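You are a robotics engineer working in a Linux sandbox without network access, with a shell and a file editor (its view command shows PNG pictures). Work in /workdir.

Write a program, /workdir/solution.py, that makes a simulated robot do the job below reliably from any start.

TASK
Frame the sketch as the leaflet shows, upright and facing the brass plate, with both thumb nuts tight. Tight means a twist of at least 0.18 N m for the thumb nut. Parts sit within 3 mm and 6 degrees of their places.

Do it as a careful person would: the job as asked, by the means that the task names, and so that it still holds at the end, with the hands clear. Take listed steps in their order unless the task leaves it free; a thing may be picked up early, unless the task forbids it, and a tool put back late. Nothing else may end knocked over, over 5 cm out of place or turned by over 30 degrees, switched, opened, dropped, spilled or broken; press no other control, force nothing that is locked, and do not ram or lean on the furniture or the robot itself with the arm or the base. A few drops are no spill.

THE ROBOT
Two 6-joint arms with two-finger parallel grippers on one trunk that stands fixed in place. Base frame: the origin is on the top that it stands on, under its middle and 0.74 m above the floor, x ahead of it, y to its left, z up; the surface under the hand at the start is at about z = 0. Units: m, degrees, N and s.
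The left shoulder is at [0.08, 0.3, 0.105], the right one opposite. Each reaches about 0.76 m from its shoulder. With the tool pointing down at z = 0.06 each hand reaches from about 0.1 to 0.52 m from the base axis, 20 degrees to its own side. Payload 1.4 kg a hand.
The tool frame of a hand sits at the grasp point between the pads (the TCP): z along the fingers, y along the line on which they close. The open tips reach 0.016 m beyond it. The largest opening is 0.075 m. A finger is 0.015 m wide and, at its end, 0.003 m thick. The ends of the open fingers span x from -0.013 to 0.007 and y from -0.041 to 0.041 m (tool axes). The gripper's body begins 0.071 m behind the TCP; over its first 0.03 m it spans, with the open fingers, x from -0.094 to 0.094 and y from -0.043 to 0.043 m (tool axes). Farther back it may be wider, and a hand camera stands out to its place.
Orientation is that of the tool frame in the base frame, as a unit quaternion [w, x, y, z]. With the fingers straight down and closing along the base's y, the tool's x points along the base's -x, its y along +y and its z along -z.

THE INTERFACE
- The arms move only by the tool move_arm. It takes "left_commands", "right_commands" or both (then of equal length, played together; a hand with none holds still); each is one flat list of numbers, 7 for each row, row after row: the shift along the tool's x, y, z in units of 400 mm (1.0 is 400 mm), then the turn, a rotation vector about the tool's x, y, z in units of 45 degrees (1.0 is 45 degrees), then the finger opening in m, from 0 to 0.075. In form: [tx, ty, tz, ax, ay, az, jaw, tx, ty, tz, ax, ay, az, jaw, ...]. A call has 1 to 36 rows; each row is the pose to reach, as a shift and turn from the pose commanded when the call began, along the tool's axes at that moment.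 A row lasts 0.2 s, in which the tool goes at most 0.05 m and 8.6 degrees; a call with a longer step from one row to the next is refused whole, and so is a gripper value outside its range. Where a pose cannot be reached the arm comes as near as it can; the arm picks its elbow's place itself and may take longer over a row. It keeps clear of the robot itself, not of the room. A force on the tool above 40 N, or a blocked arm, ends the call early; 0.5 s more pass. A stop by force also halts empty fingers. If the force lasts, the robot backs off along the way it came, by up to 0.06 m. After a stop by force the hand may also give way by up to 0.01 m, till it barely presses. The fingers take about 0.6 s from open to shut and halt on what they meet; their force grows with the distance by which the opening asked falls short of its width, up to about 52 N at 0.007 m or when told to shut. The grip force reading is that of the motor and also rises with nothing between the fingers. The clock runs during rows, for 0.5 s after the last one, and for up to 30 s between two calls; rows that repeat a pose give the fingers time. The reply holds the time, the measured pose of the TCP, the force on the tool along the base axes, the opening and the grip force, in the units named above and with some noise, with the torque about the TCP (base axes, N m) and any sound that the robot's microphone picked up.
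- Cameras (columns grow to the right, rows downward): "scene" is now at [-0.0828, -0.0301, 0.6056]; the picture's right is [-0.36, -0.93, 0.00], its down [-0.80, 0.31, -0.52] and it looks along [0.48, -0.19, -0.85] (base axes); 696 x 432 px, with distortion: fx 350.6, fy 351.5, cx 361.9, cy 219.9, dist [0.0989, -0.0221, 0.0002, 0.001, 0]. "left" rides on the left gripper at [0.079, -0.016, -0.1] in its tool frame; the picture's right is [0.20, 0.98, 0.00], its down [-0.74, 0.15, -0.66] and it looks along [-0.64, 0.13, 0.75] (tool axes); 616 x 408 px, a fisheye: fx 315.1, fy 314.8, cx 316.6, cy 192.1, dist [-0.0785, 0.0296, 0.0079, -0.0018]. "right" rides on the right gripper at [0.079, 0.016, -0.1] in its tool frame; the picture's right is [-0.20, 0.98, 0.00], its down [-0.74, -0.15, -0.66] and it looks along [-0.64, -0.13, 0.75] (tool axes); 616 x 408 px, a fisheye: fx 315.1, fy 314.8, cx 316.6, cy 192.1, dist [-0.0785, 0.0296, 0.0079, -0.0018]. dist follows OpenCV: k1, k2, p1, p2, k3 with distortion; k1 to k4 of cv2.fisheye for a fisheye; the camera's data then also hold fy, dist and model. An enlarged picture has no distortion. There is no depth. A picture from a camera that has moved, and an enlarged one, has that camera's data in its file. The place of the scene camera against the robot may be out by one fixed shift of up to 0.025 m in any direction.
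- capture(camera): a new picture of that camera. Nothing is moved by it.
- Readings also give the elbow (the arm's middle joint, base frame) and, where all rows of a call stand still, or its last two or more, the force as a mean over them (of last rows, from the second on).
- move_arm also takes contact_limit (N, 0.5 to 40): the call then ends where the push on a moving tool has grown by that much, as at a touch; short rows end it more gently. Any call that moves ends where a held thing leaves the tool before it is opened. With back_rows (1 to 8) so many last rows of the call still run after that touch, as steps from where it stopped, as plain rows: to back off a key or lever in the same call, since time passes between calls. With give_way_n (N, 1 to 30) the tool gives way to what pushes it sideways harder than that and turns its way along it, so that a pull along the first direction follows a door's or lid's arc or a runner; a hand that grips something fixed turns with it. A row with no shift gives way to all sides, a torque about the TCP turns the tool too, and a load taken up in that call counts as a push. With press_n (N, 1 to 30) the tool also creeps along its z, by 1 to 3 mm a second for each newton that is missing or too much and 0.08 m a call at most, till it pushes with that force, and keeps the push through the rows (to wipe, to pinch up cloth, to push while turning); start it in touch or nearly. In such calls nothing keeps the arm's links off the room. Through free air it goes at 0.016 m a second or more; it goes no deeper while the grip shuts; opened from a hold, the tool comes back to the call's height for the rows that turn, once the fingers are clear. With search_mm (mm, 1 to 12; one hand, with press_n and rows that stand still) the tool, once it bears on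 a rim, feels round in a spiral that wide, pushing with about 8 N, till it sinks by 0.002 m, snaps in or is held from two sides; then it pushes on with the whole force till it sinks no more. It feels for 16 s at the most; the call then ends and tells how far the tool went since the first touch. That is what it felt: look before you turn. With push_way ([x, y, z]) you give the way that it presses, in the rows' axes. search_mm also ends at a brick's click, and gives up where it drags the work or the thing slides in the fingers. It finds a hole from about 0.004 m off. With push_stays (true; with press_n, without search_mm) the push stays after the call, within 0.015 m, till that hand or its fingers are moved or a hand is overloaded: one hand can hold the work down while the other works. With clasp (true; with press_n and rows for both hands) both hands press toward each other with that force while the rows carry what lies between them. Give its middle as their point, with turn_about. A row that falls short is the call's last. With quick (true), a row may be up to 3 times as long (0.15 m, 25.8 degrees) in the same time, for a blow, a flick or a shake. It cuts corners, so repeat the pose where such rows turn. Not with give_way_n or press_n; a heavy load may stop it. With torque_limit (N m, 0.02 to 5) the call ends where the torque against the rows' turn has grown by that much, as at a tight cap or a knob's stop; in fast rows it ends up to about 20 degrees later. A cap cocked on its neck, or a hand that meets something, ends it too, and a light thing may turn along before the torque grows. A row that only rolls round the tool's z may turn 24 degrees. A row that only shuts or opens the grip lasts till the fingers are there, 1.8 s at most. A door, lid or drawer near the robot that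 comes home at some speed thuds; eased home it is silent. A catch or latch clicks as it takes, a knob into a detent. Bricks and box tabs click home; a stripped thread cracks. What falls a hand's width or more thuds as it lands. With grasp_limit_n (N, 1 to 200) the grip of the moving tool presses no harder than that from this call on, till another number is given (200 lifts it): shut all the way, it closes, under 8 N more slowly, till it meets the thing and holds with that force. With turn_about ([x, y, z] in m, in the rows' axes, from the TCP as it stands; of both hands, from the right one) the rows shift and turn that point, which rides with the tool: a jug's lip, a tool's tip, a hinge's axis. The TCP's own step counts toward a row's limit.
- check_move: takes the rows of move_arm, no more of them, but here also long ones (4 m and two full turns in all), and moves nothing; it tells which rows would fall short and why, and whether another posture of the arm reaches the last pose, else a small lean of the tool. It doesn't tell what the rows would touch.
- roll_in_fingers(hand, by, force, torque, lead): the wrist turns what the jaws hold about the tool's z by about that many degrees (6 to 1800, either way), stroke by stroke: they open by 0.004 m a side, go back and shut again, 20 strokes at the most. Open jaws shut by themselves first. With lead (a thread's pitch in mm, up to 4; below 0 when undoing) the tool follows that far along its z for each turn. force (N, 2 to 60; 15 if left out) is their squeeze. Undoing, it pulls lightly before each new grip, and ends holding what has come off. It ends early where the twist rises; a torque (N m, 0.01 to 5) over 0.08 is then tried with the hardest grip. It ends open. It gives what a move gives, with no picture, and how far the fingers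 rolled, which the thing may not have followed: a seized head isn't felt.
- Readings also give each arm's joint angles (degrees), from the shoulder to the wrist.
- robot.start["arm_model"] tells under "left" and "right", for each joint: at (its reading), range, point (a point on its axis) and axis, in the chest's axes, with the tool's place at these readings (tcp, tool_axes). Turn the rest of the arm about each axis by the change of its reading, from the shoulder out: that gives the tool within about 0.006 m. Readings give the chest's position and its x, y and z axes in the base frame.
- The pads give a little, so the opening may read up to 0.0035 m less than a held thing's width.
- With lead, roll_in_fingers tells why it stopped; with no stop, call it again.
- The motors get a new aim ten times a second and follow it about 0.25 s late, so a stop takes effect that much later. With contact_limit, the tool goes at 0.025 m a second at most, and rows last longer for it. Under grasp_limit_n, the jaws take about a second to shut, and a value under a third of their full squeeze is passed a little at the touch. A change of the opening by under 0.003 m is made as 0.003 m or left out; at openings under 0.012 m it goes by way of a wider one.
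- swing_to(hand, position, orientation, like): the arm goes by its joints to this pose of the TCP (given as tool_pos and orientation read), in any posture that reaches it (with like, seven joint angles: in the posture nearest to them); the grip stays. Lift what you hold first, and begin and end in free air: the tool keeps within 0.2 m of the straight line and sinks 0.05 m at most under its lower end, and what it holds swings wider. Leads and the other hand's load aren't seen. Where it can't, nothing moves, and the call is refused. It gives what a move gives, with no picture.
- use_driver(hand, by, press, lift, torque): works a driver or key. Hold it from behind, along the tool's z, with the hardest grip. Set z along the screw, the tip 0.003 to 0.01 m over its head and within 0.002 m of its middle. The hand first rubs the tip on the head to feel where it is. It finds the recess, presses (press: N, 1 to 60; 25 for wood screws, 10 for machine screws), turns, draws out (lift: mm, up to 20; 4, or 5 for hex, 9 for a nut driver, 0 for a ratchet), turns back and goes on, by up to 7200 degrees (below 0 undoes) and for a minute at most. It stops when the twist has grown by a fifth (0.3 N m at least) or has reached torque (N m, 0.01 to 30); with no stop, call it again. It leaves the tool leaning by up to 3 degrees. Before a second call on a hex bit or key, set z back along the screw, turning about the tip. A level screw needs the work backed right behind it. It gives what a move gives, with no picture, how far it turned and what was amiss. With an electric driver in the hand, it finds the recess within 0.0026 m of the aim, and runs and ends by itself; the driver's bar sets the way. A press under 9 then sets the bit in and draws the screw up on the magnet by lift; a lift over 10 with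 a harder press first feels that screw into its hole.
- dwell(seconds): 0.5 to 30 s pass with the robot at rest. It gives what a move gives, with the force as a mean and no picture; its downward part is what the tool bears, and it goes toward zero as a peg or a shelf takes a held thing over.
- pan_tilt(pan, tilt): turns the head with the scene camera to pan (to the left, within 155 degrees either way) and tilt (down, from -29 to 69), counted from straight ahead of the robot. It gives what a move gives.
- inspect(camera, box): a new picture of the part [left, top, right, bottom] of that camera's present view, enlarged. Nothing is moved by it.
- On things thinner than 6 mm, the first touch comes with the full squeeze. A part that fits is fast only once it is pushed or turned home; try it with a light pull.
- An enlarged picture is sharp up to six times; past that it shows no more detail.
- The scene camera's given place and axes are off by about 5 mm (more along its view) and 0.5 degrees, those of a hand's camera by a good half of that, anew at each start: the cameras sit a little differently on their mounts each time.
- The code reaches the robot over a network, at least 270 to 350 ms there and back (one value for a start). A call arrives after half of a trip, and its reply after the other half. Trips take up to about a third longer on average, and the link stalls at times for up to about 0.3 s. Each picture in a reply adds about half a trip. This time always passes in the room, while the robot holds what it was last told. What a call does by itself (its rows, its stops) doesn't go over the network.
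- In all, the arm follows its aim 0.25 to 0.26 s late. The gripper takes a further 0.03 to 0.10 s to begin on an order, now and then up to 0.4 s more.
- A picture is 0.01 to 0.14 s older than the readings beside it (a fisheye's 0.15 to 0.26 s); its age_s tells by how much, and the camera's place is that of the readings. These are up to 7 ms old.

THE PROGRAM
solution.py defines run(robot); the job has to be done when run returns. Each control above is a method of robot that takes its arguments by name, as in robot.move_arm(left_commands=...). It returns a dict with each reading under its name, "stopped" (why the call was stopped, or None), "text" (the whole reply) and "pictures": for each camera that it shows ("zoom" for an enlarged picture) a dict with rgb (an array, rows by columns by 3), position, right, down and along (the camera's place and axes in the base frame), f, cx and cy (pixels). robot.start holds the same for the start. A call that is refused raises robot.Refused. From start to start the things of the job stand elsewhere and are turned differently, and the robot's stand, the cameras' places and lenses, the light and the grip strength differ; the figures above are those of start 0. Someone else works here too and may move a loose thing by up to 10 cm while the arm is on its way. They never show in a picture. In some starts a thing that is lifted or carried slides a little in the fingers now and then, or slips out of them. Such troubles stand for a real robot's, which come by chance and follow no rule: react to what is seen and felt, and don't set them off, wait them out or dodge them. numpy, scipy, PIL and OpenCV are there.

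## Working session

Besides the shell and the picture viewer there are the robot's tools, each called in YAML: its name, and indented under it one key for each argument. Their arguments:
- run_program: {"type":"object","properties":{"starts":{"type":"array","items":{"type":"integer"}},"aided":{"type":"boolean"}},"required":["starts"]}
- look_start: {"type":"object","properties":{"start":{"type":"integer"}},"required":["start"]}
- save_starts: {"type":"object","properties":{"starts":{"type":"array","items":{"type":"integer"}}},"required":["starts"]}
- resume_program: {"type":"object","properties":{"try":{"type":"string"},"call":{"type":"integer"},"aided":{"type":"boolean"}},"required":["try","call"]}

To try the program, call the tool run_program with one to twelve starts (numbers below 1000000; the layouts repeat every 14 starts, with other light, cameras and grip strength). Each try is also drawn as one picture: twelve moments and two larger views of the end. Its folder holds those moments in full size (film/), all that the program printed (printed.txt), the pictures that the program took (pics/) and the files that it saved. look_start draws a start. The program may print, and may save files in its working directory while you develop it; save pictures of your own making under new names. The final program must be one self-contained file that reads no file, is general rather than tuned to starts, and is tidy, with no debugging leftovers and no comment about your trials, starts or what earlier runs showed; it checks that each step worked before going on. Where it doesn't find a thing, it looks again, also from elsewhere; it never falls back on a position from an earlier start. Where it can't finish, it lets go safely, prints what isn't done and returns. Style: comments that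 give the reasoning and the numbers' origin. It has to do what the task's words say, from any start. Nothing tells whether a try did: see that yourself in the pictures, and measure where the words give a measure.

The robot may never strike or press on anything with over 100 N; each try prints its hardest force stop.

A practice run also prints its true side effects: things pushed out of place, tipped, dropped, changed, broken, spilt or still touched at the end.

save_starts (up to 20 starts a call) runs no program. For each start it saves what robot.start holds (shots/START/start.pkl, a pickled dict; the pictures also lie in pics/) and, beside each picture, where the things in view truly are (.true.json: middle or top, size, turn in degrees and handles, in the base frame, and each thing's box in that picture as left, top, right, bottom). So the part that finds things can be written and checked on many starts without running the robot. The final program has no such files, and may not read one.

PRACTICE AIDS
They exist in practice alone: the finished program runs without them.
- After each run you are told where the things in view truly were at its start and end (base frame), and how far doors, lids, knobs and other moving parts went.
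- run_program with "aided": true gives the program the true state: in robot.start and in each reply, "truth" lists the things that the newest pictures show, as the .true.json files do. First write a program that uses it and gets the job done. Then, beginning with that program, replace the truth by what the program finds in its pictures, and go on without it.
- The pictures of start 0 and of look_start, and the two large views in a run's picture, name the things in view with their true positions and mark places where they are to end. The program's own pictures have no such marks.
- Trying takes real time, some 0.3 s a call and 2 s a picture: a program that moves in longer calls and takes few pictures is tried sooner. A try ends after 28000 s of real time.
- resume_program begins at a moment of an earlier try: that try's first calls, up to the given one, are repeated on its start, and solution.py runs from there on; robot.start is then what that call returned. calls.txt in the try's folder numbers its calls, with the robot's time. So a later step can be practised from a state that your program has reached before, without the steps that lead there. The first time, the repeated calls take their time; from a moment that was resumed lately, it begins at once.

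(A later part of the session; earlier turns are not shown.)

```bash
cd /workdir && cat src/80_handling*
```

```text
# ---------------------------------------------------------------- finding and handling the parts

class Unfinished(Exception):
    """The job can't go on."""


HOVER = 4 * MM   # the rocking stays within this


class Handler(Scene):
    LOOKOUT_TURNS = np.array([-90, -55, -20, 15, 50])   # the pictures overlap by half

    @staticmethod
    def lookout(turn):
        """The posture in which the hand's camera looks straight down from 0.37 m, well above everything."""
        return np.array([turn, -20, 100, 86, -20, 100]) * DEG

    def go(self, goal):
        """To these readings by a clear way."""
        arm = self.arm
        arm.find_aim()
        held = arm.load and arm.load.seen_from(arm.tool)
        way = Room.now(self, berth=0).route(arm.q, goal, arm.jaw if arm.load is None else arm.width, arm.load, held)
        if way is None:
            raise Trouble("no clear way for the arm")
        if arm.load is not self.base:
            return arm.glide(*way)
        # If the base slides down its rod it drags on the table unfelt, so it is looked at every few centimetres.
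        for start, stop in zip([arm.q, *way], way):
            corners = apply(arm.tool.frames(np.linspace(start, stop, 9))[:, 6] @ held, arm.load.shape.corners())
            for q in np.linspace(start, stop, int(norm(np.diff(corners, axis=0)).sum(0).max() / 0.07) + 2)[1:]:
                arm.glide(q)
                self.check_hold()

    def go_up(self):
        self.go(self.lookout(np.clip(self.arm.q[0] / DEG, min(self.LOOKOUT_TURNS), max(self.LOOKOUT_TURNS))))

    def choose_opening(self, width):
        """The fingers go to it as the next move begins, so they first leave what they would catch on the way."""
        arm = self.arm
        swept = arm.fingers(np.linspace(arm.width, width, 6))
        log("opening", arm.width, width, Room.now(self, berth=0).gaps(*swept).min() / MM)
        if abs(width - arm.jaw) > 1 * MM and Room.now(self, berth=0).gaps(*swept).min() < 6 * MM:
            self.go_up()
        arm.jaw = width

    def survey(self, turns):
        """Looks the table over with both cameras and finds the parts that aren't known."""
        arm, pictures = self.arm, []
        self.go_up()   # above what isn't known
        arm.jaw = 4 * MM   # shut fingers hide the least
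        for turn in sorted(turns, reverse=bool(arm.q[0] > 0)):
            arm.glide(self.lookout(turn))
            if turn in (min(turns), max(turns)):
                pictures.append(self.overview(self.head))
                self.find([self.base, self.rail], pictures, [self.head], 1)
            pictures.append(self.overview(arm.camera))
        # Each part that is found takes its colour out of the search for the others.
        self.find(self.loose, pictures, [self.head], 1)
        self.find(self.loose, pictures, [self.head, arm.camera], 4)

    def set_bounds(self):
        if not (self.base.found and self.rack.found):
            raise Trouble("the base or the rack isn't to be seen")
        self.bounds = np.array([0, 0.13])
        for part in self.parts():
            self.widen_bounds(part)

    def widen_bounds(self, part):
        self.bounds = np.maximum(self.bounds, part.corners()[:, :2].max(0) + (0.015, 0.06))

    def take_stock(self):
        """Someone may have moved a thing. Whatever isn't in its place is searched for."""
        for part in [part for part in self.loose if part.parent is self.table]:
            if self.well_in_view(self.head, part, 0.4) and not self.still_there(self.head, part):
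                part.parent = None
        if self.base.found + self.rack.found == 1:
            self.find([self.base, self.rack], [self.overview(self.head)], [self.head], 2)
        for turns in (self.LOOKOUT_TURNS, self.LOOKOUT_TURNS + 17):
            if self.arm.load is None and not all(part.found for part in self.loose):
                self.survey(turns)

    def still_there(self, camera, part):
        """Looks for the part where it was, and then a little wider."""
        for wider in (False, True):
            if wider and part.parent is self.table:
                part.slide(5, 5)
            if self.look(camera, part) is not False:
                return True
        return False

    def find(self, parts, pictures, cameras, tries):
        """What is mounted on a base that has gone missing is found with that."""
        for part in [part for part in parts if part.parent is None]:
            for (_, spot, rests), camera in itertools.product(self.candidates(part, pictures)[:tries], cameras):
                part.put(self.table, [*self.bedded(part, spot @ rests[0]), spot @ rests[0]][0])
                if (camera is self.head or self.view_from_above(part)) and self.confirm(part, spot, rests, camera):
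                    self.widen_bounds(part)
                    if part is self.rack:
                        self.find_sheets()
                    break
                part.parent = None

    def find_sheets(self):
        """The rack's front is the long side toward the robot."""
        rack = self.rack
        if rack.found and rack.pose[:2, 1] @ rack.pose[:2, 3] < 0:
            rack.hand_to(self.table, twin=spin(2, np.pi))
        for sheet in self.sheets:
            if sheet.parent in (None, rack):
                self.expect_in_rack(sheet)

    def slot_of(self, sheet):
        """The sketch has the back slot and the pane the front one."""
        return shift(0, (1 - self.sheets.index(sheet)) * SLOT_PITCH, SLOT_FLOOR)

    def expect_in_rack(self, sheet):
        sheet.put(self.rack, self.slot_of(sheet) @ spin(0, -3 * DEG), spread((1, 0.7, 0.2), (3.5, 0.1, 0.4)))

    def view_from_above(self, part):
        """Brings the hand's camera to where it sees the part."""
        arm = self.arm
        middle = apply(part.pose, part.shape.middle)
        # What lies ahead of the fingers, or to a side of that, is in the clear part of the picture.
        turn, lean, sway = np.mgrid[0:360:15, -45:31:15, -40:41:20].reshape(3, -1) * DEG
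        aimed = pose(p=middle) @ spin(2, turn) @ spin(1, lean) @ spin(0, sway) @ DOWN
        offsets = np.array(list(itertools.product([0], (0, -0.07, 0.07), (-0.09, -0.115, -0.14, -0.165, -0.2))))
        views = np.concatenate([aimed @ shift(*offset) for offset in offsets])
        q, eyes = arm.tool.readings_for(views), (views @ arm.camera.local)[:, :3, 3]
        costs = abs(norm((eyes - middle)[:, :2]) - 0.11) * 20 + norm(q - arm.q) / 3
        costs += np.repeat(abs(offsets[:, 1]), len(aimed)) * 10
        high = views[:, 2, 3] > 0.135   # above a side that hasn't been found yet
        room = Room.now(self, berth=0.005)
        order = np.array(sorted(np.nonzero(high & (range_left(q) > 3 * DEG))[0], key=costs.__getitem__)[:1200], int)
        for i in order[room.clearance(q[order], arm.jaw) > 0.025] if len(order) else ():
            blocked = any(behind_boxes(apply(inv(M), [middle]), apply(inv(M), eyes[i]), other.shape.hull)[0]
                          for other, M in room.places.items() if other is not part)
            if not blocked and not behind_balls(middle[None], eyes[i], np.c_[arm.balls(q[i], arm.jaw)][-8:])[0]:
                self.go(q[i])
                return True
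        return False

    # -- taking and moving

    def tool_for(self, M):
        """The tool's pose that gives the held part the pose M."""
        return M @ self.arm.tool.seen_from(self.arm.load)

    def readings_for(self, M):
        q = self.arm.tool.readings_for(M)
        if range_left(q) < -1 * DEG:
            raise Trouble("a pose is out of reach")
        return np.clip(q, Q_LOW, Q_HIGH)

    def make_sure(self, part, camera=None):
        if self.still_there(camera or self.arm.camera, part):
            return
        if part.parent is self.base:   # it may have gone with the base, or show better from the head
            self.make_sure(self.base, self.head)
            if self.look(self.head, part):
                return
        (self.rack if part.parent is self.rack else part).parent = None
        raise Trouble(f"the {part.name} isn't where it was")

    def reach_for(self, part, grip, opening=None):
        """Brings the open fingers down round the part."""
        arm, tool = self.arm, self.arm.tool
        self.choose_opening(opening or grip.opening)

        def above():
            return shift(z=part.lift) @ pose((self.stance(part) @ grip.pose)[:3, :3], (part.pose @ grip.pose)[:3, 3])

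        self.go(self.readings_for(above()))
        self.make_sure(part)
        if abs((inv(above()) @ tool.pose)[1, 3]) > 3 * MM:
            arm.straight(above())
        arm.straight(self.stance(part) @ grip.pose)
        log("down", fmt(inv(self.stance(part) @ grip.pose) @ tool.pose))
        self.make_sure(part)
        if norm((inv(self.stance(part) @ grip.pose) @ tool.pose)[:3, 3]) > 8 * MM:
            raise Trouble(f"the fingers didn't get down to the {part.name}")

    def shut_on(self, part, grip):
        arm = self.arm
        arm.set_jaw(0)
        log("width", arm.width, arm.reply["right_grasp_force"])
        if not -4.5 * MM < arm.width - grip.width < 3 * MM or arm.width < 1 * MM:
            raise Trouble(f"the fingers missed the {part.name}")

    def take(self, part, carry, opening=None):
        """Grips the part and lifts it."""
        arm, grip = self.arm, carry.grip
        part.hand_to(part.parent, carry.twin)
        self.reach_for(part, grip, opening)
        part.hand_to(arm.tool, inv(part.pose) @ self.stance(part))
        self.shut_on(part, grip)
        arm.load, self.grip = part, grip
        self.squeeze(part, grip)
        arm.straight(shift(z=self.lift_of(part)) @ arm.tool.pose)
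        self.check_hold()

    def squeeze(self, part, grip):
        """The pads centre the part and turn it flat against them."""
        slopes = (adjoint(inv(grip.pose)) / spread(0.3, 0.5)[:, None])[[1, 3, 5]]
        part.loosen(spread(2, 2.5))
        self.belief.update(part, self.arm.tool, lambda M: (slopes @ unstep(grip.pose @ M), slopes))

    def check_hold(self, *others):
        """Measures anew how the part lies in the fingers, since it may slide along the pads at any time."""
        arm, part, grip = self.arm, self.arm.load, self.grip
        for slide in (1, 3):
            part.loosen(spread((2.5 * slide, 0.1, 2.5 * slide), (0.15, 1.5 * slide, 0.15)), arm.tool.seen_from(part))
            # It can swing about the line on which the fingers close, and the base about the rod that it hangs by.
            part.loosen(spread(0, 3 * slide * (EZ if part is self.base else 0)), shift(*grip.pose[:3, 3]))
            if self.look(arm.camera, part, *others) is not False:
                if part is self.base and norm((part.seen_from(arm.tool) @ grip.pose)[:3, 3]) > 0.02:
                    raise Trouble("the base has slid down in the fingers")
                return
        for angle in [*sorted(range(-120, 121, 15), key=abs), 0] if part is not self.base else ():
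            part.put(arm.tool, spin(1, angle * DEG) @ inv(grip.pose), spread(1, 1))
            part.loosen(spread((8, 0, 8), (0, 6, 0)), arm.tool.seen_from(part))
            if self.look(arm.camera, part):
                break
        raise Trouble(f"the {part.name} isn't in the fingers as it was")

    def watch(self, *targets):
        """Measures the held part and what it is to go into, from the hand and from the head."""
        self.check_hold(*targets)
        self.look(self.head, self.arm.load, *targets)

    def aim(self, part_pose, point, tolerance, *targets):
        """Holds the part so that a dip takes it through the pose part_pose(), with its point within the tolerance."""
        arm, part = self.arm, self.arm.load

        def goal():
            q = self.readings_for(self.tool_for(part_pose()))
            q[1] += HOVER / arm.point_slopes(apply(part_pose(), point))[2, 1]
            return q, arm.tool.frames(q)[6] @ part.seen_from(arm.tool)

        def miss():
            return apply(inv(goal()[1]) @ part.pose, point) - point

        def aimed(slack):
            turn = unstep(inv(goal()[1]) @ part.pose)[3:]
            return (abs(miss()) < slack * tolerance).all(), (abs(turn) < slack * np.array([0.6, 0.8, 0.3]) * DEG).all()

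        for _ in range(5):
            for _ in range(4):
                if aimed(1)[1]:
                    # The wrist is left as it is, and the big joints alone bring the point to its place.
                    change = np.linalg.solve(arm.point_slopes(apply(part.pose, point))[:, :3], -part.pose[:3, :3] @ miss())
                    arm.settle(arm.q + np.r_[change, 0, 0, 0], joints=3)
                else:
                    arm.settle(goal()[0])
                log("  settled", miss() / MM, fmt(inv(goal()[1]) @ part.pose), arm.trim / DEG)
                if all(aimed(1)):
                    break
            self.watch(*targets)
            log("  watched", miss() / MM, fmt(inv(goal()[1]) @ part.pose), np.sqrt(np.diag(part.doubt(targets[0]))) / spread(1, 1))
            if all(aimed(1.4)):
                return

    def let_go(self, parent, width=None):
        """Opens the fingers and draws them straight up, until their tips are a centimetre above the part."""
        arm, part = self.arm, self.arm.load
        part.hand_to(parent)
        arm.load = None
        arm.set_jaw(width or self.grip.opening)
        centres, radii = arm.fingers(arm.width)
        arm.rise(max(part.lift, part.corners()[:, 2].max() + 0.01 - (centres[:, 2] - radii).min()))

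    def set_down(self, goal):
        """Puts the held part on the table."""
        arm, part = self.arm, self.arm.load
        self.go(self.readings_for(self.tool_for(shift(z=part.lift) @ goal)))
        self.check_hold()
        arm.straight(self.tool_for(shift(z=-2 * MM) @ goal), mm_a_row=4)
        log("on spot", fmt(inv(goal) @ part.pose))
        self.let_go(self.table)
        spot = on_table(*apply(part.pose, part.shape.middle)[:2], heading((part.pose @ inv(goal))[:3, 0]))
        part.put(self.table, spot @ part.rest(goal))
        part.slide(2, 2)
        # A nut is quick to tip over.
        if part in self.nuts and not self.confirm(part, shift(*spot[:2, 3]), part.shape.rests[0], arm.camera):
            part.parent = None
            raise Trouble("the thumb nut has rolled away")
        self.make_sure(part)

    def picks(self, part, without=()):
        """The pick_costs for a part where it is. Near its foot, the robot is asked whether it would go there."""
        # The fingertips may come as near to what the part lies on as to the table.
        sunk = {other: shift(z=-6 * MM) @ other.pose for other in self.supports(part) if self.perched(part)}
        rooms = (Room.now(self, berth=berth).changed(sunk, without) for berth in (-0.012, 0.002, 0.035))
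        cramped, tight, roomy = (pick_costs(room, part, self.stance(part), lift=self.lift_of(part)) for room in rooms)
        costs = np.minimum(tight, cramped + 4)
        inward = (self.arm.foot - part.pose[:3, 3]) * (1, 1, 0)
        stance = shift(*inward / norm(inward) * 3 * MM) @ self.stance(part)   # with some room for errors
        doubtful = sorted(zip(*np.nonzero(np.isfinite(costs) & ~np.isfinite(roomy))), key=costs.__getitem__)
        for n, (twin, grip) in enumerate(doubtful):
            hand = stance @ part.shape.twins[twin] @ part.grips[grip].pose
            fine = n < 80 and self.arm.would_reach([shift(z=part.lift) @ hand, hand], part.grips[grip].opening)
            costs[twin, grip] += 1 if fine else np.inf
        log("asked", part.name, len(doubtful), sum(np.isfinite(costs[i]) for i in doubtful), costs.min())
        # After a setback, chance helps to choose another way.
        return costs + np.random.default_rng(self.setbacks).uniform(0, self.setbacks, costs.shape)

    def move(self, part, carry):
        self.take(part, carry)
        self.set_down(carry.goal)

    def put_aside(self, part, shape, poses):
        """Puts the part where it leaves room for that shape at those poses."""
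        kept_free = {Part(Belief(), "", shape): shift(z=-M[2, 3]) @ M for M in poses}
        carry = plan_stopover(Room.now(self).changed(kept_free), part, self.picks(part))
        if carry is None:
            raise Trouble(f"the {part.name} can't be put aside")
        self.move(part, carry)

    def put_back(self):
        """Frees the hand, on the nearest spot that suits its grip."""
        part, room = self.arm.load, Room.now(self)
        for rest in itertools.chain(*part.shape.rests):
            spots, _ = free_spots(room, part, rest)
            q = self.arm.tool.readings_for(self.tool_for(np.array([spots, shift(z=part.lift) @ spots])))
            for i in [i for i in np.nonzero(range_left(q).min(0) > 2 * DEG)[0] if norm(q[1, i] - self.arm.q) < 2.5][:40]:
                if room.clearance(q[:, i], self.grip.opening, table=6 * MM).min() > 5 * MM:
                    return self.set_down(spots[i])
        raise Trouble(f"there is no place for the {part.name}")

    def drag_frame(self, goal):
        """Slides the base over the table to that pose, with what is mounted on it."""
        arm, base = self.arm, self.base
        cost, handle, grip = plan_drag(Room.now(self, berth=0.005), goal @ inv(base.pose))
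        log("drag", cost, fmt(inv(base.pose) @ goal))
        if not np.isfinite(cost):
            raise Trouble("the frame can't be moved")
        self.reach_for(handle, grip)
        self.shut_on(handle, grip)
        held = base.seen_from(arm.tool)
        way = (goal @ inv(held) - arm.tool.pose)[:3, 3]
        # The arm and the grip give by about a centimetre before the base follows.
        arm.tug(shift(*way * min(0.01 / norm(way), 1)) @ goal @ inv(held))
        reached = arm.tool.pose @ held
        log("dragged", fmt(inv(goal) @ reached))
        base.put(self.table, on_table(*reached[:2, 3], heading(reached[:3, 0])))
        base.slide(6, 4)
        arm.set_jaw(grip.opening)
        arm.rise(handle.lift)
        self.make_sure(handle)
        self.make_sure(base, self.head)

    def way_back(self):
        return [] if self.site is None else between(self.base.pose, self.site, np.linspace(0, 1, 4))

    def tidy_up(self):
        """What has fallen onto another part or into the frame's way goes to a free spot, and the frame to its site."""
        for part in [part for part in (self.rail, *self.sides, *self.nuts) if part.parent is self.table]:
            if self.perched(part) or any(gap_to_base(part, M) < 0.01 for M in self.way_back()):
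                if not np.isfinite(self.picks(part).min()):
                    return self.make_reachable(part)
                self.put_aside(part, self.base.shape, self.way_back())
        if self.site is not None:
            site, self.site = self.site, None
            self.drag_frame(site)

    def next_of(self, parts):
        """The easiest to take of those that aren't in the frame."""
        left = [part for part in parts if part.found and part.parent is not self.base]
        if not left or not self.base.found:
            raise Trouble(f"the {(self.base if left else parts[0]).name} isn't to be seen")
        return min(left, key=lambda part: self.picks(part).min()) if len(left) > 1 else left[0]

    def make_reachable(self, part):
        """Clears away what is in the hand's way, or has the left arm bring the part nearer."""
        others = [other for other in (self.rail, *self.sides, *self.nuts)
                  if other.parent is self.table and other is not part]
        nearest = sorted(others, key=lambda other: norm(other.pose[:3, 3] - part.pose[:3, 3]))[:2]
        frame = [other for other in self.parts() if self.base in (other, other.parent)]

        def cost(*without):
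            return self.picks(part, without).min()

        for also, other in itertools.product([[], frame], nearest):   # it may lie between the frame and another part
            if cost(other, *also) < cost(*also) and np.isfinite(self.picks(other).min()):
                return self.put_aside(other, other.shape, [other.pose])
        if part in self.sheets:
            raise Trouble(f"the {part.name} is out of reach")
        leans = gap_to_base(part, self.base.pose) < 0.012
        if part is not self.base and (leans or cost(*frame) < cost()):
            motion = plan_retreat(Room.now(self, berth=0.005), part)
            if motion is not None:
                self.site = self.base.pose if self.site is None else self.site
                self.drag_frame(motion @ self.base.pose)
                if leans and self.view_from_above(part):
                    self.make_sure(part)
                self.put_aside(part, self.base.shape, self.way_back())
                return self.tidy_up()
        self.go(self.lookout(-55))
        later = Room.now(self)
        self.change_arms()
        self.go(self.lookout(-30))
        self.look(self.arm.camera, part)
        carry = plan_stopover(Room.now(self), part, self.picks(part), later=later)
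        if carry is None:
            raise Trouble(f"the {part.name} is out of reach")
        self.move(part, carry)
        self.change_arms()

    def change_arms(self):
        if self.arm.hand == "left":
            self.go(self.lookout(30))
        self.arm, self.idle_arm = self.idle_arm, self.arm

    def fetch(self, part, goals, rise):
        """Takes the part so that it can be lowered onto one of the goals, which is returned.
        Where no grip suits both places, it is put down on the way and taken anew."""
        for _ in range(5):
            room = Room.now(self)
            # The fingers are meant to come near the sheets that are in the frame.
            framed = [sheet for sheet in self.sheets if sheet.parent is self.base]
            picks, places = self.picks(part), grip_costs(room.changed({}, framed), part, goals, rise)
            places += [10 * (abs(grip.lean) > 60) for grip in part.grips]   # the hand's camera would look past the goal
            carry = best_carry(part, picks, places, goals)
            stopover = plan_stopover(room, part, picks, places) if carry.cost > 5 and part not in self.sheets else None
            log("plan", carry.cost, fmt(carry.grip.pose), stopover and (stopover.cost, fmt(stopover.grip.pose), fmt(stopover.goal)))
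            if np.isfinite(carry.cost) and (stopover is None or carry.cost < stopover.cost + 2):
                self.take(part, carry)
                return carry.goal
            if not np.isfinite(places).any():
                break
            if stopover is None:
                self.make_reachable(part)
            else:
                self.move(part, stopover)
        raise Trouble(f"the {part.name} can't be taken so that it fits")
```

```bash
cd /workdir && cat dev/wrap_inject.py; cat dev/harness.py; ls runs/080_start233; grep -n -i "base" runs/080_start233/log.txt | head -40
```

```text
import sys; sys.path.insert(0,'/workdir/dev')
from harness import *
# practice only: lets parts go above the frame, to rehearse the recovery
N=int(os.getcwd().split('start')[-1]); i=N%11
TWIST=[5,-8,15,-25,40,-5,8,-15,25,-40,60][i]
class D: done=set(); n={}; inside=False
def drop(j,why):
    a=j.arm; p=a.load; log('INJECT',why,p.name,fmt(p.seen_from(j.base)))
    a.set_jaw(a.width+6*MM); a.set_jaw(0); raise Trouble('injected drop')
_enter=Framer.enter; _watch=Framer.watch
def enter(j,*a,**k):
    p=j.arm.load; D.inside=True
    try: _enter(j,*a,**k)
    finally: D.inside=False
    if p in j.sides and 'twist' not in D.done:
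        D.done.add('twist'); M=p.pose@shift(HOLE_X)@spin(2,TWIST*DEG)@shift(-HOLE_X)
        M=shift(z=-20*MM)@M
        j.arm.straight(j.tool_for(shift(z=-20*MM)@p.pose)); j.arm.straight(j.tool_for(M)); drop(j,'twist %d'%TWIST)
    if p is j.rail and i%2 and 'jam' not in D.done:
        D.done.add('jam'); e=1 if i%4==1 else -1; foot=shift(e*ROD_X)
        j.arm.straight(j.tool_for(j.base.pose@shift(z=ROD_TOP-SIDE_TOP-10*MM)@pose(p=RAIL_SEAT[:3,3])@spin(2,np.pi*(p.seen_from(j.base)[0,0]<0))))
        M=p.pose@foot@spin(1,e*5.5*DEG)@inv(foot); j.arm.straight(j.tool_for(M))
        j.arm.straight(j.tool_for(M@foot@spin(2,1.3*DEG)@inv(foot))); drop(j,'jam')
def watch(j,*t):
    _watch(j,*t); p=j.arm.load
    if not D.inside: return
    key=p.name if p not in j.sides else ('side2' if j.mounted(j.sides) else 'side1')
    D.n[key]=D.n.get(key,0)+1
    k={'side2':2+i%2,'top rail':0 if i%2 else 1+(i//2)%2,['sketch','mount','pane'][i%3]:(2+i%2 if i>=6 else 0)}.get(key,0)
    if D.n[key]==k: drop(j,'hover %d'%k)
Framer.enter=enter; Framer.watch=watch
def run(robot):
    drive(robot,upto=7)
"""dev wrapper: logs to log.txt, saves overlays, checkpoints"""
import sys,pickle,time,os,traceback
sys.path.insert(0,'/workdir/dev')
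import main; from main import *; from dbg import overlay
np.set_printoptions(suppress=True,linewidth=200,precision=2)
class St: calls=0; t0=time.time(); pics=0; truth={}; f=None; n=0; sim=0
def log(*a):
    if St.f is None: St.f=open('log.txt','a')
    print('[%d %.0fs]'%(St.calls,time.time()-St.t0),*a,file=St.f,flush=True)
main.log=log; main.print=lambda *a:None
class Rob:
    def __init__(s,r): s.r=r; s.start=r.start; s.Refused=r.Refused
    def __getattr__(s,n):
        if n.startswith('__') or n=='r': raise AttributeError(n)
        def f(**k):
            o=getattr(s.r,n)(**k); St.calls+=1
            if o.get('truth'): St.truth=o['truth']
            if n not in('capture','inspect','check_move'):
                t=o['text']
                if o.get('stopped') or n not in('move_arm',) or 'sound' in t or 'out of reach' in t or 'hear' in t: log(n,'|',str(o.get('stopped'))[:70],o['right_tool_pos'],'|',' ; '.join(l for l in t.split('\n') if not l.startswith(('left_','right_','chest','head','time')))[:400])
            return o
        return f
    def __reduce__(s): return (int,())
def fmt(M):
    d=unstep(M); return '%s %s'%(np.round(d[:3]/MM,1),np.round(d[3:]/DEG,1))
main.fmt=fmt
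def save(m,tag):
    os.makedirs('ov',exist_ok=True); St.n+=1
    cv2.imwrite('ov/%04d_%02d_%s.jpg'%(St.calls,St.n%100,tag.replace(' ','')),overlay(m)[:,:,::-1],[1,88])
_bm=main.best_match; _me=Scene.measure; _cf=Scene.confirm
def bm(p,sh,M,S,h):
    m=_bm(p,sh,M,S,h); St.m=m; St.M=M; St.h=h
    if m is not None: St.all.append(m)
    with open('cases.pkl','ab') as f: pickle.dump(dict(call=St.calls,lens={k:v for k,v in p.data.items() if k!='rgb'},colour=p.camera.table_colour,name=St.name,M=M,S=S,cells=[c.cell_contents for c in h.__closure__]),f)
    return m
St.all=[]; main.best_match=bm
def me(s,pic,part):
    St.all=[]; St.name=part.name; r=_me(s,pic,part); m=St.m
    if len(St.all)>1: log('   WIDER',pic.camera.name,part.name,['q%.2f n%d'%(a.quality,len(a.points)) for a in St.all])
    if m is None: log('   see',pic.camera.name,part.name,'-')
    else: log('   see',pic.camera.name,part.name,r,'n%d q%.2f s%.0f c%.2f'%(len(m.points),m.quality,m.surprise,m.colour_share(St.h)),fmt(inv(St.M)@m.M)); save(m,pic.camera.name+'_'+part.name)
    return r
def cf(s,part,spot,rest,cam):
    St.all=[]; St.name=part.name; r=_cf(s,part,spot,rest,cam); A=sorted(St.all,key=lambda m:-m.explained(.55 if part in s.nuts else .4)*(1+m.marks_seen()))
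    log('  confirm',cam.name,part.name,r,fmt(spot),'rests',len(rest),' '.join('e%.0f/q%.2f/s%.0f/c%.2f'%(m.explained(.55 if part in s.nuts else .4),m.quality,m.surprise,m.colour_share(St.h)) for m in A[:4]))
    if A: save(A[0],'cf_'+cam.name+'_'+part.name)
    return r
Scene.measure=me; Scene.confirm=cf
def checkpoint(job,name):
    with open('ck_%d_%s.pkl'%(St.calls,name),'wb') as f: pickle.dump((St.calls,job),f)
    log('CHECKPOINT',name)
main.checkpoint=checkpoint
def restore(path,robot):
    St.calls,job=pickle.load(open(path,'rb')); r=Rob(robot)
    job.robot=job.arm.robot=job.idle_arm.robot=r
    return job
def report(job):
    for p in job.loose+job.sheets:
        if p.found: M=p.pose; log('   at',p.name,np.round(apply(M,[p.shape.size*EZ/2])[0]/MM,1),'yaw %.1f'%(heading(M[:3,0])/DEG),'up',np.round(M[2,:3],2))
        else: log('   MISSING',p.name)
    t=job.arm.tool; x=job.belief.x; log('   cal',x[t.offset]/DEG,x[t.sag]/DEG,x[t.foot]/spread(1,1),x[job.arm.camera.block]/spread(1,1),x[job.head.block]/spread(1,1))
def refresh(job):
    """give a restored job the present shapes and grips"""
    class R: start=pickle.load(open('/workdir/shots/0/start.pkl','rb'))
    new=type(job)(R)
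    for a,b in zip(job.loose+job.sheets,new.loose+new.sheets):
        for k,v in b.__dict__.items():
            if k in('shape','grips','lift','mass','rock') or k not in a.__dict__: setattr(a,k,v)
    for a,b in((job,new),(job.arm,new.arm),(job.idle_arm,new.arm)):
        for k,v in b.__dict__.items():
            if k not in a.__dict__: setattr(a,k,v)
    return job
_rs=restore
def restore(path,robot):
    j=_rs(path,robot); j.__class__=getattr(main,'Framer',Handler); return refresh(j)
def drive(robot,ck=None,upto=99,pre=None):
    if ck: j=restore('/workdir/runs/'+ck,robot)
    else:
        j=Framer(Rob(robot)); j.begin(); j.done=0; report(j); checkpoint(j,'survey')
    if pre: pre(j)
    try:
        for i,(name,*st) in enumerate(j.steps()):
            if j.done<=i<upto:
                log('STEP',name); j.attempt(*st); j.done=i+1; checkpoint(j,'s%d'%j.done)
        log('DONE')
    except Unfinished as e: log('UNFINISHED',e)
    except Exception: log('CRASH',traceback.format_exc())
    if upto==99:
        try: j.withdraw()
        except Exception: log('CRASH',traceback.format_exc())
    return j
def pick_resume(robot,cases,**k):
    """cases: (ck, call, lost part name or None); chooses by the readings in calls.txt's moment"""
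    here=os.getcwd(); log('cwd',here)
    for ck,call,lost in cases:
        if lost is None:
            j=pickle.load(open('/workdir/runs/'+ck,'rb'))[1]
            if norm(np.array(j.arm.reply['right_tool_pos'])-robot.start['right_tool_pos'])>1*MM: continue
            return drive(robot,ck,**k)
    for ck,call,lost in cases:
        if lost is not None and abs(robot.start['time_s']-call)<1.5:
            def pre(j):
                for a in(j.arm,j.idle_arm): a.note(robot.start); a.lose_aim(); a.jaw=min(a.width,OPEN)
                p=[p for p in j.loose if p.name==lost and p.parent is j.table]
                for x in p: x.parent=None
            return drive(robot,ck,pre=pre,**k)
    log('no case',robot.start['time_s'])
calls.txt
cases.pkl
ck_24_survey.pkl
ck_252_s2.pkl
ck_404_s3.pkl
ck_431_s4.pkl
ck_459_s5.pkl
ck_497_s6.pkl
ck_533_s7.pkl
ck_83_s1.pkl
film
film.png
log.txt
ov
pics
printed.txt
solution.py
1:[6 7s]   confirm scene base True [  88. -476.    0.] [ 0.  0. 24.] rests 1 e432/q0.89/s1/c0.84 e412/q0.84/s1/c0.72
7:[16 20s]    see scene base True n117 q0.88 s0 c0.99 [-0.  0. -0.] [ 0.  0. -0.]
9:[17 23s]    WIDER right base ['q0.60 n203', 'q0.60 n204']
10:[17 23s]    see right base True n204 q0.60 s2 c0.84 [ 2.4 -0.9  2.5] [0.2 0.8 0.8]
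22:[24 137s]    at base [  89.1 -475.2   10. ] yaw 26.2 up [-0. -0.  1.]
34:[24 137s] STEP base
42:[34 241s] asked base 4 4 0.7627732520142192
44:[36 266s]    see right base True n394 q0.82 s2 c0.71 [-1.7 -0.4  0.7] [-0.   0.2 -0.3]
46:[39 270s]    see right base True n396 q0.85 s2 c0.60 [ 1.2 -1.2  0.2] [-0.2 -0.1  0.1]
48:[42 275s]    see right base True n365 q0.85 s3 c0.62 [-0.1 -0.9 -2.3] [-0.3 -0.5 -0. ]
49:[44 291s]    see right base True n364 q0.85 s0 c0.68 [ 0.1 -0.1 -0.2] [-0.2 -0.   0. ]
50:[46 295s]    see right base True n366 q0.84 s0 c0.84 [ 0.1 -0.   0. ] [ 0.  -0.1  0.1]
51:[48 299s]    see right base True n368 q0.84 s0 c0.87 [ 0.  0. -0.] [ 0.1 -0.   0. ]
52:[50 303s]    see right base True n366 q0.83 s0 c0.88 [ 0.1 -0.1  0.1] [-0.2 -0.   0. ]
53:[52 307s]    see right base True n367 q0.79 s0 c0.88 [0.1 0.1 0.1] [ 0.1 -0.1  0. ]
54:[54 311s]    see right base True n365 q0.81 s0 c0.79 [ 0.  -0.1 -0.2] [-0. -0.  0.]
55:[56 315s]    see right base True n366 q0.81 s0 c0.81 [ 0.1 -0.1 -0. ] [-0.  -0.1  0.1]
56:[58 319s]    see right base True n366 q0.85 s0 c0.80 [ 0.1 -0.2 -0.1] [-0.1 -0.   0.1]
57:[60 323s]    see right base True n364 q0.83 s0 c0.74 [ 0.1 -0.   0.1] [ 0.  -0.1  0.1]
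58:[62 326s]    see right base True n364 q0.83 s0 c0.64 [ 0.1 -0.2 -0.1] [ 0. -0.  0.]
59:[64 329s]    see right base True n365 q0.83 s0 c0.64 [-0.1 -0.2 -0.2] [-0.  0.  0.]
60:[66 332s]    see right base True n368 q0.82 s0 c0.64 [-0.1 -0.1 -0.2] [ 0.  0. -0.]
61:[68 335s]    see right base True n364 q0.78 s0 c0.67 [-0.  -0.1  0. ] [ 0.1 -0.   0.1]
62:[70 339s]    see right base True n365 q0.77 s0 c0.66 [-0.   0.2  0.1] [ 0.6 -0.   0. ]
63:[72 342s]    see right base True n363 q0.77 s0 c0.68 [-0.  -0.2  0.2] [-0.6  0.   0. ]
64:[74 345s]    see right base True n366 q0.78 s0 c0.66 [-0.   0.1  0.1] [-0.   0.   0.1]
65:[76 348s]    see right base True n365 q0.81 s0 c0.66 [-0.  -0.   0.1] [-0.  0.  0.]
66:[78 351s]    see right base True n366 q0.80 s0 c0.65 [-0. -0.  0.] [-0.  0.  0.]
67:[79 354s]    see right base True n366 q0.79 s0 c0.64 [-0.1 -0.1 -0.1] [-0.   0.1 -0. ]
69:[83 360s]    see right base True n394 q0.78 s2 c0.83 [-0.6  2.6  2.4] [ 0.1  0.3 -0.4]
72:[84 362s]    see scene base True n386 q0.78 s3 c0.89 [2.3 1.4 0.1] [-0.  -0.  -0.1]
97:[128 430s]    see scene base True n505 q0.79 s1 c0.88 [ 0.1 -0.1  0.1] [0. 0. 0.]
98:[129 431s]    see right base True n73 q0.99 s0 c1.00 [0.1 0.  0. ] [-0. -0. -0.]
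100:[130 433s]    see scene base True n146 q0.78 s0 c1.00 [-0. -0. -0.] [-0.  0.  0.]
104:[134 445s]    see right base True n69 q0.98 s3 c1.00 [ 1.1  1.1 -0.4] [ 0.1 -0.2 -0.1]
106:[135 446s]    see scene base True n208 q0.82 s0 c0.75 [-0. -0. -0.] [-0.  0.  0.]
112:[139 462s]    see right base True n63 q0.99 s1 c1.00 [-0.1 -0.4  0.1] [-0.   0.   0.1]
114:[140 463s]    see scene base True n200 q0.81 s0 c0.74 [-0. -0. -0.] [-0.  0.  0.]
119:[142 467s]    see right base True n87 q0.97 s0 c1.00 [ 0.   0.1 -0. ] [-0. -0. -0.]
121:[143 468s]    see scene base True n207 q0.76 s0 c0.68 [-0. -0. -0.] [-0.  0.  0.]
```

```bash
cd /workdir && cat runs/080_start233/printed.txt | tail -30; head -40 runs/080_start233/log.txt; ls runs/080_start233/ov | head -20; ls runs/080_start233/film; grep -n "confirm.*base\|CHECKPOINT\|TROUBLE\|INJECT" runs/080_start233/log.txt
```

```text
[6 7s]   confirm scene base True [  88. -476.    0.] [ 0.  0. 24.] rests 1 e432/q0.89/s1/c0.84 e412/q0.84/s1/c0.72
[7 9s]   confirm scene top rail True [252. -60.   0.] [ 0.  0. 54.] rests 1 e765/q0.83/s1/c0.81
[8 11s]    see right top rail True n145 q0.75 s1 c1.00 [  1.1 -10.6 -10.2] [-1.   1.   1.5]
[10 13s]    see right top rail True n130 q0.92 s1 c1.00 [ 2.8  3.2 -0.5] [ 0.3  0.3 -0.1]
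[12 15s]    see right top rail True n138 q0.91 s3 c0.92 [ 2.5 -2.6  5.3] [-0.  -0.5 -0.1]
[14 18s]    see right top rail True n132 q0.94 s11 c1.00 [ 2.1 -3.8  2.3] [-0.2  0.1 -0.3]
[16 20s]    see scene base True n117 q0.88 s0 c0.99 [-0.  0. -0.] [ 0.  0. -0.]
[16 20s]    see scene top rail True n127 q0.92 s0 c1.00 [-0.  0. -0.] [ 0.  0. -0.]
[17 23s]    WIDER right base ['q0.60 n203', 'q0.60 n204']
[17 23s]    see right base True n204 q0.60 s2 c0.84 [ 2.4 -0.9  2.5] [0.2 0.8 0.8]
[17 23s]    see right top rail True n86 q0.92 s0 c1.00 [ 0.2 -0.6  0.1] [-0.  -0.  -0.1]
[18 25s]   confirm scene rack True [ 380. -248.    0.] [ 0.  0. 96.] rests 1 e1224/q0.82/s0/c0.46
[18 27s]   confirm scene side False [ 216. -312.    0.] [0. 0. 0.] rests 1 
[18 29s]   confirm scene side False [ 216. -312.    0.] [0. 0. 0.] rests 1 
[19 45s]   confirm scene thumb nut True [ 276. -248.    0.] [ 0.  0. 45.] rests 3 e89/q0.82/s0/c1.00 e31/q0.64/s1/c1.00 e25/q0.61/s1/c1.00 e18/q0.61/s0/c1.00
[19 46s]   confirm scene thumb nut False [ 272. -388.    0.] [ 0.  0. 45.] rests 3 
[19 50s]   confirm scene side False [ 216. -312.    0.] [0. 0. 0.] rests 1 
[21 82s]   confirm right side True [ 216. -312.    0.] [0. 0. 0.] rests 1 e1744/q0.81/s8/c1.00 e1735/q0.82/s13/c1.00 e851/q0.72/s6/c0.98 e609/q0.63/s8/c1.00
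[22 109s]   confirm scene side True [ 400. -376.    0.] [ 0.  0. 45.] rests 1 e481/q0.91/s2/c1.00 e424/q0.94/s4/c1.00 e409/q0.92/s12/c1.00 e343/q0.58/s2/c1.00
[22 110s]   confirm scene thumb nut False [ 276. -388.    0.] [ 0.  0. 45.] rests 3 
[24 137s]   confirm right thumb nut True [ 276. -388.    0.] [ 0.  0. 45.] rests 3 e388/q0.95/s1/c1.00 e27/q0.58/s1/c1.00 e21/q0.58/s1/c1.00 e14/q0.56/s0/c1.00
[24 137s]    at base [  89.1 -475.2   10. ] yaw 26.2 up [-0. -0.  1.]
[24 137s]    at rack [ 380.6 -247.7   12. ] yaw -84.4 up [0. 0. 1.]
[24 137s]    at top rail [254.1 -57.8   7. ] yaw 52.3 up [ 0. -0.  1.]
[24 137s]    at side [ 219.  -313.6   51. ] yaw -15.9 up [-0.  0.  1.]
[24 137s]    at side [ 396.5 -374.2   51. ] yaw 152.0 up [-0. -0.  1.]
[24 137s]    at thumb nut [ 276.7 -247.2    9. ] yaw 41.3 up [-0.  0.  1.]
[24 137s]    at thumb nut [ 275.8 -390.6    9. ] yaw 40.6 up [-0.  0.  1.]
[24 137s]    at sketch [ 422.9 -243.6   52.9] yaw -84.4 up [ 0.   -0.05  1.  ]
[24 137s]    at mount [ 383.1 -247.4   52.9] yaw -84.4 up [ 0.   -0.05  1.  ]
[24 137s]    at pane [ 343.3 -251.3   52.9] yaw -84.4 up [ 0.   -0.05  1.  ]
[24 137s]    cal [ 0.31  0.52 -1.12 -0.96 -0.3   1.65] [ 0.    0.09 -0.03  0.03  0.04 -0.  ] [-14.9    3.33  -0.91   0.31  -1.07  -0.04] [ 1.81  2.05  3.19 -0.31  0.21  0.13] [ 2.62 -8.34 -5.5   0.06 -0.41  0.12]
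[24 137s] CHECKPOINT survey
[24 137s] STEP base
[25 140s]    see scene rack True n362 q0.94 s0 c0.39 [-0.  0.  0.] [ 0. -0.  0.]
[26 141s]    see scene top rail True n399 q0.90 s1 c1.00 [-0.1  0.1  0.2] [ 0. -0.  0.]
[27 144s]    see scene side True n395 q0.90 s2 c1.00 [-0.7 -0.8 -0.2] [-0.  -0.1 -0.2]
[28 145s]    see scene side True n269 q0.93 s1 c1.00 [-0.  -0.  -0.1] [-0.  0.  0.]
[29 147s]    see scene thumb nut True n140 q0.80 s0 c1.00 [ 0. -0. -0.] [0.  0.  0.4]
[30 149s]    see scene thumb nut True n104 q0.86 s0 c1.00 [ 0.6  0.6 -0. ] [0.  0.  0.6]
0006_01_cf_scene_base.jpg
0007_02_cf_scene_toprail.jpg
0008_03_right_toprail.jpg
0010_04_right_toprail.jpg
0012_05_right_toprail.jpg
0014_06_right_toprail.jpg
0016_07_scene_base.jpg
0016_08_scene_toprail.jpg
0017_09_right_base.jpg
0017_10_right_toprail.jpg
0018_11_cf_scene_rack.jpg
0019_12_cf_scene_thumbnut.jpg
0021_13_cf_right_side.jpg
0022_14_cf_scene_side.jpg
0024_15_cf_right_thumbnut.jpg
0025_16_scene_rack.jpg
0026_17_scene_toprail.jpg
0027_18_scene_side.jpg
0028_19_scene_side.jpg
0029_20_scene_thumbnut.jpg
00_0s.png
01_31s.png
02_102s.png
03_148s.png
04_203s.png
05_303s.png
06_398s.png
07_560s.png
08_740s.png
09_872s.png
10_1019s.png
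11_1156s.png
1:[6 7s]   confirm scene base True [  88. -476.    0.] [ 0.  0. 24.] rests 1 e432/q0.89/s1/c0.84 e412/q0.84/s1/c0.72
33:[24 137s] CHECKPOINT survey
70:[83 360s] CHECKPOINT s1
124:[145 472s] INJECT twist 15 side [-76.9   1.1 114.3] [   2.8   -0.7 -164.9]
125:[147 474s] TROUBLE injected drop
232:[252 634s] CHECKPOINT s2
270:[304 713s] INJECT hover 2 side [ 77.   -0.2 149.4] [-0.2  0.9  0.4]
271:[306 714s] TROUBLE injected drop
360:[404 836s] CHECKPOINT s3
413:[431 882s] CHECKPOINT s4
469:[459 934s] CHECKPOINT s5
553:[497 1013s] CHECKPOINT s6
588:[523 1044s] INJECT hover 2 top rail [  0.1  -0.6 153.3] [  -5.1   -0.4 -179.6]
589:[525 1045s] TROUBLE injected drop
601:[533 1052s] CHECKPOINT s7
```

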